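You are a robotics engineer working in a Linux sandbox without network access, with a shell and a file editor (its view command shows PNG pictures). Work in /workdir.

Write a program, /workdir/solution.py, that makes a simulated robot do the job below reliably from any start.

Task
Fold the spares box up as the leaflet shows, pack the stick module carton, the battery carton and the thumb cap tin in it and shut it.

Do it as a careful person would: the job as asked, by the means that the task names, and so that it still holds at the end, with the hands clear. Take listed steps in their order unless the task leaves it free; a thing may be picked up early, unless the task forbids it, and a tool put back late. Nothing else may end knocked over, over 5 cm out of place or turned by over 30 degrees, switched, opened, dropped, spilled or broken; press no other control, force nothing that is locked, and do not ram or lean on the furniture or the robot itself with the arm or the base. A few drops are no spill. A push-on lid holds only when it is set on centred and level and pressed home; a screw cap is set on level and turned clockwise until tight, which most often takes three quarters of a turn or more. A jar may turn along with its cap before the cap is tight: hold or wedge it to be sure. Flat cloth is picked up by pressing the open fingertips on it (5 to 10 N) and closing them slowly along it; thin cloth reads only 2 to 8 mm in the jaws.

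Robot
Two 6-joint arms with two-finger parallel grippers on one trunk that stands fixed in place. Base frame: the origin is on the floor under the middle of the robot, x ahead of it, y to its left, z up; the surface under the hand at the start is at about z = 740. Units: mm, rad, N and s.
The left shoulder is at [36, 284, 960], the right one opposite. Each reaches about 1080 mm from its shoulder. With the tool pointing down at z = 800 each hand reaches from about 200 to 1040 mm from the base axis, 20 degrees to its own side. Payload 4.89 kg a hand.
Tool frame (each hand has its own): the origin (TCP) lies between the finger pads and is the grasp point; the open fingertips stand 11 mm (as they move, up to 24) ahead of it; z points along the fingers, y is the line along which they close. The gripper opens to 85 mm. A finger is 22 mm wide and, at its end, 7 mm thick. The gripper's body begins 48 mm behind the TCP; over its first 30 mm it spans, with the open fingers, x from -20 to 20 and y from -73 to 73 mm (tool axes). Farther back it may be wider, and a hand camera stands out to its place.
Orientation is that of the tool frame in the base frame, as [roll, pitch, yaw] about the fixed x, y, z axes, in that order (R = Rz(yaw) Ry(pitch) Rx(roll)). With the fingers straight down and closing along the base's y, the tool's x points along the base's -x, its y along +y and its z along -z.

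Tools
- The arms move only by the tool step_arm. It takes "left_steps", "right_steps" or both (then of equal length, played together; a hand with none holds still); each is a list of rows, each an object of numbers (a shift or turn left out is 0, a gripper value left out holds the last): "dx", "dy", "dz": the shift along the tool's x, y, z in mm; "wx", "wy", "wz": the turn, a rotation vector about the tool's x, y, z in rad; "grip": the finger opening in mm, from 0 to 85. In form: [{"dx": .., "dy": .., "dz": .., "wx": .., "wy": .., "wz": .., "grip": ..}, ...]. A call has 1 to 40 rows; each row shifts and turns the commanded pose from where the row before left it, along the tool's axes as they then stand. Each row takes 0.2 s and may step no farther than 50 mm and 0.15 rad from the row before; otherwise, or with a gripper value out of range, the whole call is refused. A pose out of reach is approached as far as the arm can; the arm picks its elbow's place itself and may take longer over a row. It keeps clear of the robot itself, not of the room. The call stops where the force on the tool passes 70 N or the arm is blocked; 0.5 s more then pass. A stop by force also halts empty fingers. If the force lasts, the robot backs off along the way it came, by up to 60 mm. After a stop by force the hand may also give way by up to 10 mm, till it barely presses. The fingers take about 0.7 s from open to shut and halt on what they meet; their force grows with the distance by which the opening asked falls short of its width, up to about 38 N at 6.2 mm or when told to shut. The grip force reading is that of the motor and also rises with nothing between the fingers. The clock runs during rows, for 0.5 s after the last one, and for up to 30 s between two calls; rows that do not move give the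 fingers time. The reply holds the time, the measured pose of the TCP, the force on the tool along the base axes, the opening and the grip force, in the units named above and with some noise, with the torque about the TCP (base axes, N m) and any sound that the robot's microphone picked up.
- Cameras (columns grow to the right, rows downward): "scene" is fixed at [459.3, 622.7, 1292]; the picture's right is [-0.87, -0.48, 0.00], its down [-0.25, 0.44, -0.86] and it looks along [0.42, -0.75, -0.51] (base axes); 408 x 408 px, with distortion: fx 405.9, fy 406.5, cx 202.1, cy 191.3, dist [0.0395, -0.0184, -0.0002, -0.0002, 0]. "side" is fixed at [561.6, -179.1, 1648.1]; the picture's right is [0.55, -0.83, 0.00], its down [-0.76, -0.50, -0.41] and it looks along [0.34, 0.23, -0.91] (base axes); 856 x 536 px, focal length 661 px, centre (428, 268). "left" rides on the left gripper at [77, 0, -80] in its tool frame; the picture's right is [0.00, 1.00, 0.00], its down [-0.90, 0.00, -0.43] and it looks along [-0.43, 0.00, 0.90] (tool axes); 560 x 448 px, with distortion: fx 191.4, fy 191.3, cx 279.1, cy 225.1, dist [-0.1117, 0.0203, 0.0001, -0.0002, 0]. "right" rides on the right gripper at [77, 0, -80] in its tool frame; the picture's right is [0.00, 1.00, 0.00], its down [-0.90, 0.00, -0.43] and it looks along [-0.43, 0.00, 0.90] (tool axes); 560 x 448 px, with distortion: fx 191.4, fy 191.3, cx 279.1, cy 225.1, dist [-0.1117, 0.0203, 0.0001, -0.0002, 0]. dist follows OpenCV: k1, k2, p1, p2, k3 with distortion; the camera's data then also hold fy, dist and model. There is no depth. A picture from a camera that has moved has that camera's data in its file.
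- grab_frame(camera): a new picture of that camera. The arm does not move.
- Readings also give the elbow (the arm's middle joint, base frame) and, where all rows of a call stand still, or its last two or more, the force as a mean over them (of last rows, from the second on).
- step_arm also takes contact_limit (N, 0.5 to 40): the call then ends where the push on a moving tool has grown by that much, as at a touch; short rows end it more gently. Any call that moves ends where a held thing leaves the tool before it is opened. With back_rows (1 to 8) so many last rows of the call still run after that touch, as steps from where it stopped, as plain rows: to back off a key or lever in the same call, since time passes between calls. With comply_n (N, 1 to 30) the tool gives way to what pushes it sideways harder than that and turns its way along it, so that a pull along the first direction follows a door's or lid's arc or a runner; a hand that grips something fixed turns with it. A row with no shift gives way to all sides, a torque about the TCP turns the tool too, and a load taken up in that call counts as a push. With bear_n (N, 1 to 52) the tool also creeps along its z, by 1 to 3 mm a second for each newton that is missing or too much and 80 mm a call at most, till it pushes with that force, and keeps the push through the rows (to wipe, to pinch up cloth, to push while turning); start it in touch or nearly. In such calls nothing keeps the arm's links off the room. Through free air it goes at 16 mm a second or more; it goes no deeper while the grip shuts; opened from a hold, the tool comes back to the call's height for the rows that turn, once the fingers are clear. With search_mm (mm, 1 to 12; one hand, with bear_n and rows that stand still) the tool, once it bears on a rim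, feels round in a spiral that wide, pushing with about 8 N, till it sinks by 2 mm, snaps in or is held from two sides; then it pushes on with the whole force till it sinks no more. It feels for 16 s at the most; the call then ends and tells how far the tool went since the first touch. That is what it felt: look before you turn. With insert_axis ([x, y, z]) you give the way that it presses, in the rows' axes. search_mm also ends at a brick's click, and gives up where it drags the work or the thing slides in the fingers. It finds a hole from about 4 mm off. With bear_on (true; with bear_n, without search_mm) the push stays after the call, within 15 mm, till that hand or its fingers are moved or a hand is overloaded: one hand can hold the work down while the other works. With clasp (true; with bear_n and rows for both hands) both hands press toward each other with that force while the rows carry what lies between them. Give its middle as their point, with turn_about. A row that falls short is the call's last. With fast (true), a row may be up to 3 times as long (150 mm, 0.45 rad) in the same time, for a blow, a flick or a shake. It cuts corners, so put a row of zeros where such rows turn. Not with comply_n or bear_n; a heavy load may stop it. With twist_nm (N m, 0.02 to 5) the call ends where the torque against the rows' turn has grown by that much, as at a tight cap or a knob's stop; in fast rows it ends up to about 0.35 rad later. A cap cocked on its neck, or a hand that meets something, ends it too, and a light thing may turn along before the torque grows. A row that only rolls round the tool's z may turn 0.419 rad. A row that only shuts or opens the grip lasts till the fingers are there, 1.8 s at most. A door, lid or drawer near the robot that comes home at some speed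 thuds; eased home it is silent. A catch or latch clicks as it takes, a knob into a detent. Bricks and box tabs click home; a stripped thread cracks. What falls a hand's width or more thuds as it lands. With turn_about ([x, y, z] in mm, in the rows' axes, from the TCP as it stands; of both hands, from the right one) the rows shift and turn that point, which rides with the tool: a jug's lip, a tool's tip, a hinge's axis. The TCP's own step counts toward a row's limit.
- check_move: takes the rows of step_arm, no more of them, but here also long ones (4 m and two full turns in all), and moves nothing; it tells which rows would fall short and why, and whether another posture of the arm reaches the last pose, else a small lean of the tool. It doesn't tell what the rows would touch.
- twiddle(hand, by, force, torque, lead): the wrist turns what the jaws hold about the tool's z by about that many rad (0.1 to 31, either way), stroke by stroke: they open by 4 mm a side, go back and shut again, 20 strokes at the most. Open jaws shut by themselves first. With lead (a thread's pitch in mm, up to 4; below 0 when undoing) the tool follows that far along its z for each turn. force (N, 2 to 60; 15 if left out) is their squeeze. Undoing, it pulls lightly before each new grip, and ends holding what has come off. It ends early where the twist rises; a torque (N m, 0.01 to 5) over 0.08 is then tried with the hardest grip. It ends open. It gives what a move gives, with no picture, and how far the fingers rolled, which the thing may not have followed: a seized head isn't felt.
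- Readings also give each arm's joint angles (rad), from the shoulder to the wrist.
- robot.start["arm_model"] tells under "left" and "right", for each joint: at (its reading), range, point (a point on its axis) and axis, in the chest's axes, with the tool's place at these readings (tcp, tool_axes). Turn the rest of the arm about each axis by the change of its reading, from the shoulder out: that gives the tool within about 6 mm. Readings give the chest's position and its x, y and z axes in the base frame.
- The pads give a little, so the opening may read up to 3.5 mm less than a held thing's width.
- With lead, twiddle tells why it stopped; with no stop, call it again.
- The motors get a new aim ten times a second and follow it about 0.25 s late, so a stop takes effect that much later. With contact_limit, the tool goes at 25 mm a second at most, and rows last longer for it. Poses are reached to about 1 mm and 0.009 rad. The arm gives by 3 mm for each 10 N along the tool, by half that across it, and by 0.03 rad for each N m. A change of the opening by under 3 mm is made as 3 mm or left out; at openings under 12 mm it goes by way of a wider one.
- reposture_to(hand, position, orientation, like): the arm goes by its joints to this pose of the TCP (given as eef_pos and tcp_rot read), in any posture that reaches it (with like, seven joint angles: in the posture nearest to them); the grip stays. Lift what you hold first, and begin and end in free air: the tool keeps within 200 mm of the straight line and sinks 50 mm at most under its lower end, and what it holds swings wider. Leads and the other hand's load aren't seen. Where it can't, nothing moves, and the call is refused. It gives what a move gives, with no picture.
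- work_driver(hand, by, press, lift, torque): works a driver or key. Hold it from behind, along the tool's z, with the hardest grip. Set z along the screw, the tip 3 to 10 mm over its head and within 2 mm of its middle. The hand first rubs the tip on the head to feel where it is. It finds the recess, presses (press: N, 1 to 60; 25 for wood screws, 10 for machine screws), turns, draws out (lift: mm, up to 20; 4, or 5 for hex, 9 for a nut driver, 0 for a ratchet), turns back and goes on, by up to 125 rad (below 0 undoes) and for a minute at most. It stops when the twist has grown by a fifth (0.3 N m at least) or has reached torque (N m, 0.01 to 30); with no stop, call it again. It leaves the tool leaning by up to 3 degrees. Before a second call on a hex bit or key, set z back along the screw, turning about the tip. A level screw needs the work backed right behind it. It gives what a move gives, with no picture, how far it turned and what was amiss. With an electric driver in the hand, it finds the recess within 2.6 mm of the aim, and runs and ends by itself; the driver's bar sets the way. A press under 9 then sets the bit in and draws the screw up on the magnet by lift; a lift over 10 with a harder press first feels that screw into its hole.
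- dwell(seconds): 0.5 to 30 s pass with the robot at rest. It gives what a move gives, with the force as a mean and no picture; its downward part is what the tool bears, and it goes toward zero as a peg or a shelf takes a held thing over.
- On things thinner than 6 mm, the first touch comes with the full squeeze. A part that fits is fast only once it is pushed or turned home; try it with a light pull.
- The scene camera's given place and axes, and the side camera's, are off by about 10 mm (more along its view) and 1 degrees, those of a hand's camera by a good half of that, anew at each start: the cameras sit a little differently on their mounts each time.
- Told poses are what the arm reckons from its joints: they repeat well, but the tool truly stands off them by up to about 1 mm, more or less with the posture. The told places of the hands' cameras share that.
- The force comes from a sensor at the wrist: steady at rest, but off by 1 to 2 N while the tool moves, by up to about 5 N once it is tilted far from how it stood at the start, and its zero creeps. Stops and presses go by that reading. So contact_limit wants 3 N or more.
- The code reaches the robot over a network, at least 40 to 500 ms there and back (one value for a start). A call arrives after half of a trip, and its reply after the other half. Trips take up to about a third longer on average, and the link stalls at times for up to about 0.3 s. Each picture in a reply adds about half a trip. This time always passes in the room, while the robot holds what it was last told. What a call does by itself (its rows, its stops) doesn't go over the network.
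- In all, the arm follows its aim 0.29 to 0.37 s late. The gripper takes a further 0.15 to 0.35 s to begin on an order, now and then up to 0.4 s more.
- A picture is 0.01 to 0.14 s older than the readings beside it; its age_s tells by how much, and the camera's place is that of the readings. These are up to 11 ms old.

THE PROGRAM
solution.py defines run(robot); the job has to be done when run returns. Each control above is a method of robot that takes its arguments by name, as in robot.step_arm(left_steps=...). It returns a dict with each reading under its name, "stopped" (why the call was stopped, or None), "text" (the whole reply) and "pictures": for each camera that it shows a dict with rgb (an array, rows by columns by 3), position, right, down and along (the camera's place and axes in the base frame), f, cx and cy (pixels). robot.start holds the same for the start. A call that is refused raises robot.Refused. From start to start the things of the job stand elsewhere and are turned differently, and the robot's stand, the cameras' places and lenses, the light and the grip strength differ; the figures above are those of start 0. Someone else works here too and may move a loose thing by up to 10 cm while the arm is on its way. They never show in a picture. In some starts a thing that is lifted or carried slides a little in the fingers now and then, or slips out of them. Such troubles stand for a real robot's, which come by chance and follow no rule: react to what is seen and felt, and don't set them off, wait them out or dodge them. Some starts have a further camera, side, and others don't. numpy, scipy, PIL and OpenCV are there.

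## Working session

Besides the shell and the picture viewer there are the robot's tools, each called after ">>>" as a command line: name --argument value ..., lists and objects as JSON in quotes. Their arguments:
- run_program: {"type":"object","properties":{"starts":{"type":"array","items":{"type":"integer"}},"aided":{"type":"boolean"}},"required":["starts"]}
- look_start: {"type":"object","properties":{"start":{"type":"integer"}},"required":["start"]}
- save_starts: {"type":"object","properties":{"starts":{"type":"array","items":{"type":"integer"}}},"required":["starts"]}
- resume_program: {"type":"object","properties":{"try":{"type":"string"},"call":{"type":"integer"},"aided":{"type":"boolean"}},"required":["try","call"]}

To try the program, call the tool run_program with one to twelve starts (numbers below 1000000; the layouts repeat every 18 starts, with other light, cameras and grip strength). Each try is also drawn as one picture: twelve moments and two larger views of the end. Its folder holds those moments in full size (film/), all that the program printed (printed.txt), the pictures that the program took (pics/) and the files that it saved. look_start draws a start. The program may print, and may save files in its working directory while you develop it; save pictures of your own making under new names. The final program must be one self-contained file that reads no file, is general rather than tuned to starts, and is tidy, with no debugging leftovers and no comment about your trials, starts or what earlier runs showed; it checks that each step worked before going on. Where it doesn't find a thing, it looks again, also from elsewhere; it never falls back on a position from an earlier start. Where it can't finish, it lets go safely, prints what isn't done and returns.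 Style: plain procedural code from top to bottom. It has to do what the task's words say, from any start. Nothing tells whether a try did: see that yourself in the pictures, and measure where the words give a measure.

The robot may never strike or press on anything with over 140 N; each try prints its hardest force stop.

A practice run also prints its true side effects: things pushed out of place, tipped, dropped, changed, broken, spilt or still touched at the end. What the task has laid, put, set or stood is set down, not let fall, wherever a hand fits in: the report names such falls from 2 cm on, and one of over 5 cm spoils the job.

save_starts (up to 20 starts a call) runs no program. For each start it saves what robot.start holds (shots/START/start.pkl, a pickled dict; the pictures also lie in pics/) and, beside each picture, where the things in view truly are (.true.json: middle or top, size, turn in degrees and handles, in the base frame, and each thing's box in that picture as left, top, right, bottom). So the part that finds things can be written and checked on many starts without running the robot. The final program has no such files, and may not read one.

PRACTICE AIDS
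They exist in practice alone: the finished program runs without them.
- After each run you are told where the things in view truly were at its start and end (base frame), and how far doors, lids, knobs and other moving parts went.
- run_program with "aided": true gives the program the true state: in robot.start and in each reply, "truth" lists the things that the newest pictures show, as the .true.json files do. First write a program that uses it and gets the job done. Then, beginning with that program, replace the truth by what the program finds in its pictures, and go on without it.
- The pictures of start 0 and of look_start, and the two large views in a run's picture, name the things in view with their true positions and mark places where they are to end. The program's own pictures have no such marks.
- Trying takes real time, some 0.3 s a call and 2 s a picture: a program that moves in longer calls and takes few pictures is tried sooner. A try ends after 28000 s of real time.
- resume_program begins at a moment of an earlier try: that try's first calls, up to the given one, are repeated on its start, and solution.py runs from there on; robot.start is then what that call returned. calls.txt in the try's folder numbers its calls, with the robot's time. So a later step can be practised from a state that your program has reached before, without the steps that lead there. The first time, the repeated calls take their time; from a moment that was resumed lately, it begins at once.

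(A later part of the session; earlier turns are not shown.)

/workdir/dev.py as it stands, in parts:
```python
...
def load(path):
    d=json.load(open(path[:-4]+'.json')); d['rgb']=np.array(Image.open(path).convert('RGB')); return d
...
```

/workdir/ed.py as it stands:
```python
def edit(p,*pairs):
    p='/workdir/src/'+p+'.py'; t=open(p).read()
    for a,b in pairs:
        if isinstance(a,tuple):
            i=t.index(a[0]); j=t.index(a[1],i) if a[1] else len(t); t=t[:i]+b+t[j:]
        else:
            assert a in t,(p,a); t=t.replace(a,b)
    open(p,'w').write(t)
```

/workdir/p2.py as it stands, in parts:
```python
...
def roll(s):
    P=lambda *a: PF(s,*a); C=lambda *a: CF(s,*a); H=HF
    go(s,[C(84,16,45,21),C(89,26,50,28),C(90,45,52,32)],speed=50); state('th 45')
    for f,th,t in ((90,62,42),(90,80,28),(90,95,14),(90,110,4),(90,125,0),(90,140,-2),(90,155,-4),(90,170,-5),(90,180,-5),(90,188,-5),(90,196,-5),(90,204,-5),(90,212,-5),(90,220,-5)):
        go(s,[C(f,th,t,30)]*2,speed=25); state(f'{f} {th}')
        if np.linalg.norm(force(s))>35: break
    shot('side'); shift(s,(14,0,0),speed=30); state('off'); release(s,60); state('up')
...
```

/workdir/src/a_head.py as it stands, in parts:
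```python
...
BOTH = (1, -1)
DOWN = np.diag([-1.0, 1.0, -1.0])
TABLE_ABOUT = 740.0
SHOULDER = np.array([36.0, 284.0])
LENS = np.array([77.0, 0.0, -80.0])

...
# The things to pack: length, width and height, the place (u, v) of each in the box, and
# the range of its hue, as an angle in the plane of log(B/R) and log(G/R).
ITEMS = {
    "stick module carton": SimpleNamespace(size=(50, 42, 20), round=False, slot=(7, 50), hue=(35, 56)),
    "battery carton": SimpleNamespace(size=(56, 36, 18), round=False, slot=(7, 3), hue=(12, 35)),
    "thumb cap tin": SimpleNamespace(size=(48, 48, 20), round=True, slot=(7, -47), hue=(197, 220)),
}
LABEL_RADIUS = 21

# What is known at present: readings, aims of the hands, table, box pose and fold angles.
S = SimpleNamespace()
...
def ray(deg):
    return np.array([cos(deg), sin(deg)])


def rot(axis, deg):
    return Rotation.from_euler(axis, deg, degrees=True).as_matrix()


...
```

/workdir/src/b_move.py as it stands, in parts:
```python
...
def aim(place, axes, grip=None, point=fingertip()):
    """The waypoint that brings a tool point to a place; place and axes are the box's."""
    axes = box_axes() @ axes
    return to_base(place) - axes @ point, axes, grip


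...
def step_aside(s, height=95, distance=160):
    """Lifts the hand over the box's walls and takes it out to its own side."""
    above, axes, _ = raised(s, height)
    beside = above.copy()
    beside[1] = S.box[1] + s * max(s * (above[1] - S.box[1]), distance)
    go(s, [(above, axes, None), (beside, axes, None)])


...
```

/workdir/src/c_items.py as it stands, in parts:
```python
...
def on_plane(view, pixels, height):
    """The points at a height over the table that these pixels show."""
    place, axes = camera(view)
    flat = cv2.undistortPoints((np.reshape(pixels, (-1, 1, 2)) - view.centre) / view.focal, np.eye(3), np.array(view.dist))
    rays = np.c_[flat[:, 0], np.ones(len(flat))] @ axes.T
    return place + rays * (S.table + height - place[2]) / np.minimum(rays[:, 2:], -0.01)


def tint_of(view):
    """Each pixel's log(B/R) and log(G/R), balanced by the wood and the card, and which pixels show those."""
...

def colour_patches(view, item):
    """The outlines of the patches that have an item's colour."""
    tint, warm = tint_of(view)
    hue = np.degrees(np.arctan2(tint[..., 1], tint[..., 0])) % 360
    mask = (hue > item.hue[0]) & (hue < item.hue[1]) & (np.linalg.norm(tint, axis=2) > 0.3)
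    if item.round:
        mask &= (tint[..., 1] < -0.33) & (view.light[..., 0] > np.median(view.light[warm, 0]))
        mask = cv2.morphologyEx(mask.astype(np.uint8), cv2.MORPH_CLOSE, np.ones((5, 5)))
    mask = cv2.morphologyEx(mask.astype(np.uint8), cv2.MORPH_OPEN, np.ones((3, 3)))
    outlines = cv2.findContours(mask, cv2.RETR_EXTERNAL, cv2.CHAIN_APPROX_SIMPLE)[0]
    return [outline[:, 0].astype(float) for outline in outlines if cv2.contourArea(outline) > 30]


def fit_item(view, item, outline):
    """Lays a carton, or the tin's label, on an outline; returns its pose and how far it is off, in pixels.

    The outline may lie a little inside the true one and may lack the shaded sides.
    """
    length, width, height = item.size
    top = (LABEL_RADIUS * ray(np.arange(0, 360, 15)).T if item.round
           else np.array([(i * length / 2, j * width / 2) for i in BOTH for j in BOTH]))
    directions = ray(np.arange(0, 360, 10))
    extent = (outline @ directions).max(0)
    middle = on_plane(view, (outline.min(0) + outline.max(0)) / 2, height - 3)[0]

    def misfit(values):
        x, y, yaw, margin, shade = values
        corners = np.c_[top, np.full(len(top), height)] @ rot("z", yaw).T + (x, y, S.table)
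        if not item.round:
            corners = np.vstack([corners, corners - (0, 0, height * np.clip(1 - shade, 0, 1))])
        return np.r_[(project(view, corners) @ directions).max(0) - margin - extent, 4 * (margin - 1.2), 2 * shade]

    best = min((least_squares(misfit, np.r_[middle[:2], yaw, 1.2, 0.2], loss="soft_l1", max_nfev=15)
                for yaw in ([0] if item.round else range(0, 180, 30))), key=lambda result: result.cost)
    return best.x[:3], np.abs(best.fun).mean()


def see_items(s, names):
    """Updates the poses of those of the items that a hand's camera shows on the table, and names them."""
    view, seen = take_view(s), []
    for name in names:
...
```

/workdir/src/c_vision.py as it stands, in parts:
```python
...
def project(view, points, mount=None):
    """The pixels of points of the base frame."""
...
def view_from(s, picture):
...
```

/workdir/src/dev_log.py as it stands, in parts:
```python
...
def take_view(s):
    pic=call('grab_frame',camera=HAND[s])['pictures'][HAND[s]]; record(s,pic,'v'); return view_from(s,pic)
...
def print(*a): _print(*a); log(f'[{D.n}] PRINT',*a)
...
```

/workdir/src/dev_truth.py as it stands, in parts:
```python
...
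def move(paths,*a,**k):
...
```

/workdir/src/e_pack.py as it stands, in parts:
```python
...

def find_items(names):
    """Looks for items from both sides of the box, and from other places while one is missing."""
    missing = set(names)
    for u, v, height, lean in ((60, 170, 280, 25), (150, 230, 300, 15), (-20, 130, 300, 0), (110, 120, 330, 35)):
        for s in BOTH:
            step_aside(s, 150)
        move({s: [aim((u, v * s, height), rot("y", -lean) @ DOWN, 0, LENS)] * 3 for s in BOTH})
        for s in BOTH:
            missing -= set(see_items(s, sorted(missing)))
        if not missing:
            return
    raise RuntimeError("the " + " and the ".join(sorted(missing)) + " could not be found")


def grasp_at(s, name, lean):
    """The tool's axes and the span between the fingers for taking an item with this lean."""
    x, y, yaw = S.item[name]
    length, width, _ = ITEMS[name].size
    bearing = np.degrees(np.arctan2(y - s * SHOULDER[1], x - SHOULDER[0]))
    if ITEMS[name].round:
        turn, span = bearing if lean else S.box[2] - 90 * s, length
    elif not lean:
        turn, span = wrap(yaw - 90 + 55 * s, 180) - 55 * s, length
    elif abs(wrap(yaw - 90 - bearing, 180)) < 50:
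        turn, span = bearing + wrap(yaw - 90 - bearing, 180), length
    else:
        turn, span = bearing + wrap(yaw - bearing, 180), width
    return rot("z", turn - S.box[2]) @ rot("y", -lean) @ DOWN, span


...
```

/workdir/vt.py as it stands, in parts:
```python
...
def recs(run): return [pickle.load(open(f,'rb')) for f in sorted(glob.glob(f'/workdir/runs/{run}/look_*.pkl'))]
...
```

View /workdir/v/a.png

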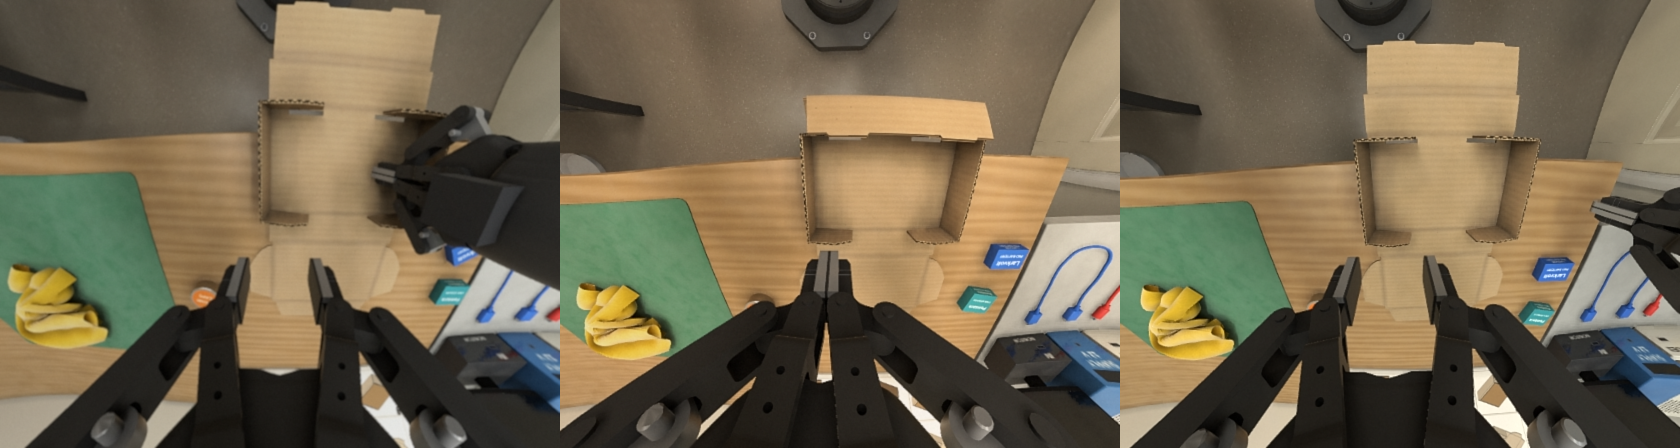

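```bash
cd /workdir; cat > tin.py <<'EOF'
exec(open('/workdir/vt.py').read())
def crop(run,n,name='thumb cap tin',h=60,sc=2):
    r=pickle.load(open(f'runs/{run}/look_{n:04d}.pkl','rb')); S.mount=r['mount']; S.table=r['table']; v=view_from(r['s'],r['pic'])
    c=np.array(r['T'][name]['centre'],float); c[2]+=10; p=project(v,c[None])[0].astype(int)
    im=np.pad(r['pic']['rgb'],((h,h),(h,h),(0,0)))[p[1]:p[1]+2*h,p[0]:p[0]+2*h]; return cv2.resize(im,None,fx=sc,fy=sc,interpolation=cv2.INTER_CUBIC)
if __name__=='__main__':
    Image.fromarray(np.hstack([crop(*a) for a in [('059_start5',493),('059_start5',526),('059_start5',440),('059_start6',401),('059_start6',433),('059_start6',420)]])).save('v/a.png')
EOF
python3 tin.py
```

```text
(no output)
```

View /workdir/v/a.png

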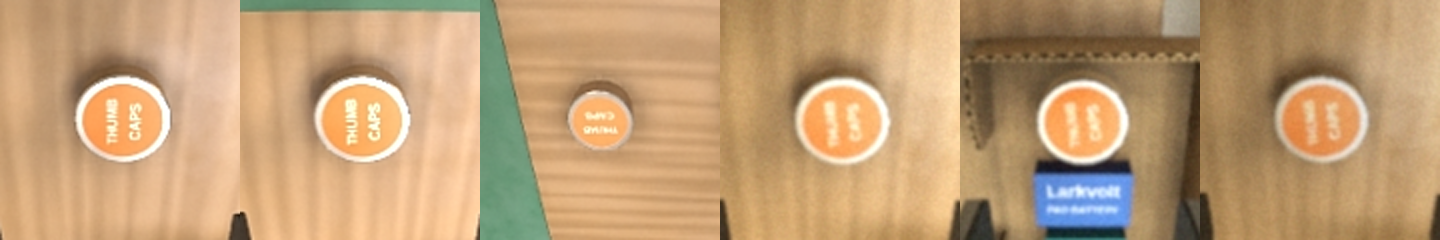

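```bash
cd /workdir; cat > tin2.py <<'EOF'
exec(open('/workdir/vt.py').read())
S.front,S.left=598,293
def find_tin(view):
    x, y = np.mgrid[S.front:S.front + 500:1.0, S.left - 750:S.left:1.0]
    pixels = project(view, np.stack([x, y, np.full(x.shape, S.table + 20)], -1)).astype(np.float32)
    tint, warm = tint_of(view)
    glow = np.exp(view.light[..., 0] - np.median(view.light[warm, 0]))
    out=[]
    for orange in (-tint[...,0]*glow, -tint[...,1]*glow*2.5, -tint[...,0], -(tint[...,0]+tint[...,1])*np.minimum(glow,1)):
        plane = cv2.remap(orange.astype(np.float32), pixels, None, cv2.INTER_LINEAR, borderMode=cv2.BORDER_REPLICATE)
        def ring(radius): return np.array([np.roll(plane, np.rint(radius * ray(a)).astype(int), (0, 1)) for a in range(0, 360, 20)])
        c=np.sort(ring(17.5)-ring(23),0)
        sc=c[2:10].mean(0)
        i=np.unravel_index(sc.argmax(),sc.shape); far=np.hypot(x-x[i],y-y[i])>25
        out.append((x[i],y[i],sc[i],sc[far].max()))
    return out
rows=[]
for run in sys.argv[2:]:
    for r in recs(run)[::1]:
        if 'thumb cap tin' not in r.get('T',{}) or not r['mount'][1].any(): continue
        S.mount=r['mount']; S.table=r['table']; v=view_from(r['s'],r['pic']); c=np.array(r['T']['thumb cap tin']['centre'],float); 
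        p=project(v,(c+(0,0,10))[None])[0]; inside=15<p[0]<545 and 15<p[1]<430
        if not inside and r['n']%3: continue
        if c[2]>756: continue
        S.left=390 if '16' in run[-2:] else 293
        rows.append((run,r['n'],r['s'],inside,p,np.linalg.norm(v.place-c),c,find_tin(v)))
pickle.dump(rows,open(f'/tmp/cc/tin{sys.argv[1]}.pk','wb'))
EOF
time (python3 tin2.py 0 059_start5 053_start7 059_start1 059_start4 & python3 tin2.py 1 059_start6 053_start0 053_start16 059_start8; wait); python3 - <<'EOF'
import pickle,numpy as np
np.set_printoptions(suppress=True,precision=2,linewidth=200)
R=pickle.load(open('/tmp/cc/tin0.pk','rb'))+pickle.load(open('/tmp/cc/tin1.pk','rb')); print(len(R))
for k in range(4):
    hit=np.array([np.hypot(r[7][k][0]-r[6][0],r[7][k][1]-r[6][1])<10 for r in R]); sc=np.array([r[7][k][2] for r in R]); sec=np.array([r[7][k][3] for r in R]); d=np.array([r[5] for r in R])
    err=np.array([np.hypot(r[7][k][0]-r[6][0],r[7][k][1]-r[6][1]) for r in R])
    print(k,'hits',hit.sum(),'score pct',np.percentile(sc[hit],[0,5,20,50]),'near',np.percentile(sc[hit&(d<230)],[0,5,50]),'false',np.percentile(np.r_[sc[~hit],sec[hit]],[50,90,99,100]),'err near',np.percentile(err[hit&(d<230)],[50,90,100]),'err',np.percentile(err[hit],[50,90,100]))
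EOF
```

```text
614
0 hits 441 score pct [0.19 0.35 0.44 0.61] near [0.64 0.68 0.88] false [0.26 0.36 0.39 0.54] err near [1.   1.82 2.24] err [2.   3.61 5.39]
1 hits 453 score pct [0.12 0.26 0.44 0.66] near [0.57 0.63 1.05] false [0.13 0.24 0.28 0.57] err near [1.   1.41 2.24] err [2.   3.61 6.71]
2 hits 380 score pct [0.12 0.26 0.33 0.5 ] near [0.52 0.54 0.64] false [0.28 0.34 0.55 0.7 ] err near [0.   1.82 2.24] err [2.24 4.01 5.83]
3 hits 443 score pct [0.2  0.36 0.46 0.69] near [0.74 0.79 0.95] false [0.28 0.36 0.4  0.53] err near [1.   1.41 2.24] err [2.24 4.1  8.06]
real	1m22.849s
user	2m12.047s
sys	0m17.546s
```

```bash
cd /workdir; python3 - <<'EOF'
import pickle,numpy as np
np.set_printoptions(suppress=True,precision=2,linewidth=200)
R=pickle.load(open('/tmp/cc/tin0.pk','rb'))+pickle.load(open('/tmp/cc/tin1.pk','rb'))
k=1; F=[]
for r in R:
    x,y,sc,sec=r[7][k]; hit=np.hypot(x-r[6][0],y-r[6][1])<10
    F.append((sec if hit else sc,hit,r[0],r[1],x,y,r[6][:2]))
for f in sorted(F,key=lambda f:-f[0])[:10]: print('%.2f'%f[0],*f[1:])
H=[(r[7][k][2],r[0][4:],r[1],r[2],int(r[5]),r[4].astype(int).tolist(),r[6][:2].tolist()) for r in R if np.hypot(r[7][k][0]-r[6][0],r[7][k][1]-r[6][1])<10 and r[2]==-1 and r[5]<400]
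print(len(H))
for h in sorted(H)[:14]: print('%.2f'%h[0],*h[1:])
EOF
```

```text
0.57 True 053_start16 45 950.0 -5.0 [951.  -4.]
0.54 True 053_start16 438 834.0 -71.0 [834. -71.]
0.29 True 059_start4 396 642.0 -25.0 [640. -25.]
0.29 False 059_start6 258 614.0 -438.0 [ 834. -169.]
0.29 False 059_start6 315 614.0 -438.0 [ 834. -169.]
0.29 True 053_start16 500 641.0 74.0 [640.  73.]
0.28 True 059_start8 409 640.0 -22.0 [639. -22.]
0.28 False 059_start6 126 614.0 -439.0 [ 834. -169.]
0.28 False 053_start16 319 614.0 -342.0 [834. -71.]
0.28 False 059_start1 155 875.0 -201.0 [ 888. -188.]
296
0.17 start0 160 -1 329 [198, 297] [835.0, -168.0]
0.18 start5 609 -1 337 [249, 183] [890.0, -185.0]
0.20 start6 487 -1 308 [341, 136] [643.0, -22.0]
0.21 start6 189 -1 329 [203, 297] [834.0, -169.0]
0.21 start5 317 -1 293 [300, 118] [832.0, -172.0]
0.23 start5 715 -1 337 [249, 184] [890.0, -185.0]
0.23 start5 573 -1 335 [249, 184] [890.0, -185.0]
0.24 start5 498 -1 304 [254, 151] [832.0, -172.0]
0.25 start5 394 -1 368 [238, 271] [832.0, -172.0]
0.25 start5 223 -1 331 [199, 300] [832.0, -172.0]
0.26 start5 215 -1 331 [199, 300] [832.0, -172.0]
0.26 start5 729 -1 337 [249, 184] [890.0, -185.0]
0.27 start5 585 -1 396 [237, 279] [890.0, -185.0]
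0.28 start5 545 -1 336 [250, 184] [890.0, -185.0]
```

```bash
cd /workdir; python3 - <<'EOF'
t=open('tin2.py').read()
a=t.index("    out=[]\n"); b=t.index("        i=np.unravel_index")
t=t[:a]+'''    out=[]; orange=-tint[...,1]*glow*2.5
    plane0 = cv2.remap(orange.astype(np.float32), pixels, None, cv2.INTER_LINEAR)
    for lo,r1,r2 in ((0.3,17,23),(0.4,17,23),(0.4,16,24),(0.48,17,24)):
        plane=np.maximum(plane0,lo)
        def ring(radius): return np.array([np.roll(plane, np.rint(radius * ray(a)).astype(int), (0, 1)) for a in range(0, 360, 20)])
        c=np.sort(ring(r1)-ring(r2),0)
        sc=c[2:10].mean(0)
'''+t[b:]
open('tin2.py','w').write(t)
open('tin3.py','w').write('''
import pickle,numpy as np
np.set_printoptions(suppress=True,precision=2,linewidth=200)
R=pickle.load(open('/tmp/cc/tin0.pk','rb'))+pickle.load(open('/tmp/cc/tin1.pk','rb')); print(len(R))
for k in range(4):
    err=np.array([np.hypot(r[7][k][0]-r[6][0],r[7][k][1]-r[6][1]) for r in R]); hit=err<10; sc=np.array([r[7][k][2] for r in R]); sec=np.array([r[7][k][3] for r in R]); d=np.array([r[5] for r in R]); own=np.array([r[2]==-1 for r in R])
    print(k,'hits',hit.sum(),'own<400',np.percentile(sc[hit&own&(d<400)],[0,5,20,50]),'near',np.percentile(sc[hit&(d<230)],[0,5,50]),'false',np.sort(np.r_[sc[~hit],sec[hit]])[[-60,-10,-4,-3,-2,-1]],'err near',np.percentile(err[hit&(d<230)],[50,90,100]),'err',np.percentile(err[hit],[50,90,100]))
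''')
EOF
(python3 tin2.py 0 059_start5 053_start7 059_start1 059_start4 & python3 tin2.py 1 059_start6 053_start0 053_start16 059_start8; wait); python3 tin3.py
```

```text
614
0 hits 466 own<400 [0.11 0.25 0.45 0.71] near [0.37 0.46 0.97] false [0.11 0.14 0.15 0.15 0.15 0.17] err near [1.   1.41 2.24] err [2.   3.61 6.4 ]
1 hits 467 own<400 [0.05 0.2  0.39 0.65] near [0.27 0.36 0.88] false [0.07 0.1  0.1  0.1  0.11 0.14] err near [1.   1.41 2.24] err [2.   3.61 7.81]
2 hits 464 own<400 [0.08 0.26 0.45 0.76] near [0.28 0.39 0.94] false [0.1  0.12 0.14 0.15 0.16 0.18] err near [1.41 2.24 2.24] err [2.   4.   7.81]
3 hits 467 own<400 [0.04 0.15 0.34 0.61] near [0.19 0.28 0.8 ] false [0.06 0.07 0.08 0.08 0.08 0.09] err near [1.   1.41 2.24] err [2.   3.61 7.81]
```

```bash
cd /workdir; python3 - <<'EOF'
exec(open('/workdir/ed.py').read())
edit('c_items',(("def colour_patches(",None),'''def colour_patches(view, item):
    """The outlines of the patches that have a carton's colour."""
    tint, _ = tint_of(view)
    hue = np.degrees(np.arctan2(tint[..., 1], tint[..., 0]))
    mask = (hue > item.hue[0]) & (hue < item.hue[1]) & (np.linalg.norm(tint, axis=2) > 0.3)
    mask = cv2.morphologyEx(mask.astype(np.uint8), cv2.MORPH_OPEN, np.ones((3, 3)))
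    outlines = cv2.findContours(mask, cv2.RETR_EXTERNAL, cv2.CHAIN_APPROX_SIMPLE)[0]
    return [outline[:, 0].astype(float) for outline in outlines if cv2.contourArea(outline) > 30]


def fit_carton(view, item, outline):
    """Lays a carton on an outline; returns how far it is off, in pixels, and its pose.

    The outline may lie a little inside the true one and may lack the shaded sides.
    """
    length, width, height = item.size
    top = np.array([(i * length / 2, j * width / 2, height) for i in BOTH for j in BOTH])
    directions = ray(np.arange(0, 360, 10))
    extent = (outline @ directions).max(0)
    middle = on_plane(view, (outline.min(0) + outline.max(0)) / 2, height - 3)[0]

    def misfit(values):
        x, y, yaw, margin, shade = values
        corners = top @ rot("z", yaw).T + (x, y, S.table)
        corners = np.vstack([corners, corners - (0, 0, height * np.clip(1 - shade, 0, 1))])
        return np.r_[(project(view, corners) @ directions).max(0) - margin - extent, 4 * (margin - 1.2), 2 * shade]

    best = min((least_squares(misfit, np.r_[middle[:2], yaw, 1.2, 0.2], loss="soft_l1", max_nfev=15)
                for yaw in range(0, 180, 30)), key=lambda result: result.cost)
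    return np.abs(best.fun).mean(), best.x[:3]


def find_carton(view, item):
    fits = [fit_carton(view, item, outline) for outline in colour_patches(view, item)]
    fits = [(error, pose) for error, pose in fits
            if error < 0.95 and 0 < pose[0] - S.front < DEPTH and 0 < S.left - pose[1] < BREADTH]
    return min(fits, key=lambda found: found[0])[1] if fits else None


def find_tin(view, item):
    """Looks for the tin's lid: an orange label inside a pale rim."""
    x, y = np.mgrid[S.front:S.front + DEPTH, S.left - BREADTH:S.left]
    pixels = project(view, np.stack([x, y, np.full(x.shape, S.table + item.size[2])], -1))
    tint, warm = tint_of(view)
    orange = -tint[..., 1] * np.exp(view.light[..., 0] - np.median(view.light[warm, 0]))
    plane = np.maximum(cv2.remap(orange.astype(np.float32), pixels.astype(np.float32), None, cv2.INTER_LINEAR), 0.12)

    def ring(radius):
        return np.array([np.roll(plane, np.rint(radius * ray(a)).astype(int), (0, 1)) for a in range(0, 360, 20)])

    contrast = np.sort(ring(17) - ring(23), 0)[2:10].mean(0)
    best = contrast.argmax()
    return np.array([x.flat[best], y.flat[best], 0.0]) if contrast.max() > 0.09 else None


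def see_items(s, names):
    """Updates the poses of those of the items that a hand's camera shows on the table, and names them."""
    view = take_view(s)
    poses = {name: (find_tin if ITEMS[name].round else find_carton)(view, ITEMS[name]) for name in names}
    seen = {name: pose for name, pose in poses.items() if pose is not None}
    S.item.update(seen)
    return list(seen)


'''))
edit('a_head',("hue=(197, 220)),\n}\nLABEL_RADIUS = 21\n","hue=None),\n}\n"),
("TABLE_ABOUT = 740.0\n","TABLE_ABOUT = 740.0\nDEPTH, BREADTH = 500, 750  # of the part of the table that is searched, from its front left corner\n"),
("# the range of its hue,","# the range of a carton's hue,"))
edit('e_pack',(("def find_items(","def grasp_at("),'''def find_items(names):
    """Looks for items from both sides of the box, and from other places while one is missing."""
    missing = set(names)
    for u, left, right, height, lean in ((60, 170, -170, 280, 25), (-30, 280, 0, 235, 0), (150, 230, -230, 300, 15),
                                         (-20, 130, -130, 300, 0), (110, 120, -120, 330, 35)):
        for s in BOTH:
            step_aside(s, 150)
        move({s: [aim((u, v, height), rot("y", -lean) @ DOWN, 0, LENS)] * 3 for s, v in zip(BOTH, (left, right))})
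        for s in BOTH:
            missing -= set(see_items(s, sorted(missing)))
            if not missing:
                return
    raise RuntimeError("the " + " and the ".join(sorted(missing)) + " could not be found")


'''))
EOF
cat > ti2.py <<'EOF'
exec(open('/workdir/vt.py').read())
rows=[]
for run in sys.argv[2:]:
    for r in recs(run):
        if not r.get('T') or not r['mount'][1].any(): continue
        S.mount=r['mount']; S.table=r['table']; v=view_from(r['s'],r['pic']); S.front=598; S.left=390 if '16' in run[-2:] else 293
        for n,t in r['T'].items():
            if ITEMS[n].round: continue
            c=np.array(t['centre'],float); p=project(v,(c+(0,0,10))[None])[0]; d=np.linalg.norm(v.place-c)
            if not(30<p[0]<530 and 30<p[1]<250) or c[2]>756 or d>350: continue
            fits=sorted([fit_carton(v,ITEMS[n],o) for o in colour_patches(v,ITEMS[n])],key=lambda f:np.linalg.norm(f[1][:2]-c[:2]))
            tint,_=tint_of(v); q=project(v,c+np.array([(i,j,9) for i in(-12,0,12) for j in (-12,0,12)])).astype(int); tt=np.median(tint[q[:,1],q[:,0]],0)
            rows.append((run,r['n'],n,d,c,t['yaw'],fits,np.degrees(np.arctan2(tt[1],tt[0])),np.linalg.norm(tt),((c-np.r_[r['box'][:2],0])@rot('z',r['box'][2]))[:2]))
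pickle.dump(rows,open(f'/tmp/cc/it{sys.argv[1]}.pk','wb'))
EOF
time (python3 ti2.py 0 059_start5 053_start7 059_start1 059_start4 059_start7 & python3 ti2.py 1 059_start6 053_start0 053_start16 059_start8; wait); cat > ti3.py <<'EOF'
import pickle,numpy as np
np.set_printoptions(suppress=True,precision=2,linewidth=200)
R=pickle.load(open('/tmp/cc/it0.pk','rb'))+pickle.load(open('/tmp/cc/it1.pk','rb')); print(len(R))
for n in ('stick module carton','battery carton'):
  for run in sorted({r[0] for r in R}):
    Q=[r for r in R if r[2]==n and r[0]==run and (abs(r[9][1])>100 or r[3]<215)]
    e=np.array([r[6][0][0] if r[6] and np.linalg.norm(r[6][0][1][:2]-r[4][:2])<10 else 9 for r in Q]); d=np.array([r[3] for r in Q])
    ok=[r for r,x in zip(Q,e) if x<2]
    print(n[:4],run,len(Q),'near',np.sort(e[d<215])[-4:],'far miss',(e[d>=215]>0.95).sum(),'/',(d>=215).sum(),'hue',np.percentile([r[7] for r in ok],[0,50,100]).round(),'sat',np.percentile([r[8] for r in ok],[0,50]),'false',min([9]+[round(f[0],2) for r in Q for f in r[6] if np.linalg.norm(f[1][:2]-r[4][:2])>15 and 598<f[1][0]<1098 and -457<f[1][1]<(390 if '16' in run[-2:] else 293)]))
EOF
python3 ti3.py
```

```text
420
stic 053_start0 22 near [0.4  0.41 0.41 0.47] far miss 0 / 13 hue [43. 44. 47.] sat [0.78 1.02] false 9
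stic 053_start16 17 near [0.42 0.42 0.66 1.34] far miss 0 / 10 hue [42. 43. 44.] sat [0.83 0.94] false 9
stic 053_start7 9 near [0.42] far miss 0 / 8 hue [43. 44. 45.] sat [0.98 1.01] false 9
stic 059_start1 13 near [0.28 0.37 0.38 0.44] far miss 0 / 9 hue [43. 44. 45.] sat [0.75 0.87] false 9
stic 059_start4 14 near [0.33 0.37 0.38 0.4 ] far miss 0 / 9 hue [42. 44. 44.] sat [0.91 1.03] false 9
stic 059_start5 26 near [0.31 0.32 0.33 0.38] far miss 0 / 21 hue [43. 44. 46.] sat [0.78 0.95] false 9
stic 059_start6 17 near [0.35 0.36 0.44 0.44] far miss 0 / 12 hue [43. 45. 45.] sat [0.74 0.92] false 9
stic 059_start7 14 near [0.33 0.36 0.41 0.44] far miss 0 / 9 hue [43. 44. 45.] sat [0.9  1.02] false 9
stic 059_start8 15 near [0.28 0.4  0.43 0.71] far miss 0 / 10 hue [43. 44. 46.] sat [0.79 0.89] false 9
batt 053_start0 28 near [0.29 0.31 0.37 0.39] far miss 0 / 21 hue [24. 26. 27.] sat [0.86 1.1 ] false 9
batt 053_start16 17 near [0.4  0.43 0.43 0.5 ] far miss 1 / 10 hue [23. 25. 26.] sat [0.85 1.11] false 9
batt 053_start7 20 near [0.27 0.31] far miss 0 / 18 hue [23. 25. 25.] sat [0.59 0.75] false 9
batt 059_start1 19 near [0.42 0.44 0.49 0.53] far miss 1 / 14 hue [21. 23. 24.] sat [0.57 0.71] false 9
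batt 059_start4 13 near [0.36 0.39 0.44 0.46] far miss 0 / 8 hue [23. 24. 25.] sat [0.96 1.04] false 9
batt 059_start5 29 near [0.25 0.27 0.29 0.38] far miss 0 / 24 hue [23. 25. 27.] sat [0.69 0.92] false 5.17
batt 059_start6 13 near [0.32 0.34 0.35 0.46] far miss 0 / 9 hue [24. 26. 26.] sat [0.94 1.05] false 9
batt 059_start7 18 near [0.3  0.3  0.39 0.54] far miss 0 / 13 hue [21. 24. 26.] sat [0.57 0.73] false 9
batt 059_start8 13 near [0.38 0.38 0.44 0.46] far miss 0 / 9 hue [22. 24. 25.] sat [0.84 0.92] false 9
real	0m43.440s
user	1m15.467s
sys	0m1.164s
```

```bash
cd /workdir
sed -i 's/grep -E "PRINT|!|ERR|descend|stopped|== "/grep -E "PRINT|gap|ok=False|descend|stopped|== |set_down.*False|pinch_front.*False"/; s/| grep -v "== .\* True"/| grep -v -E "== .* True|left the tool; the"/' R; cat R; ./mkd
```

```text
#!/bin/bash
# summary of runs with this prefix
for d in /workdir/runs/$1_*; do echo "--- $(basename $d)"; grep -E "PRINT|gap|ok=False|descend|stopped|== |set_down.*False|pinch_front.*False" $d/log.txt | grep -v -E "== .* True|left the tool; the" | sed 's/box=\[[^]]*\]//' | cut -c1-${2:-150} | head -${3:-14}; grep "== shut" $d/log.txt; done
```

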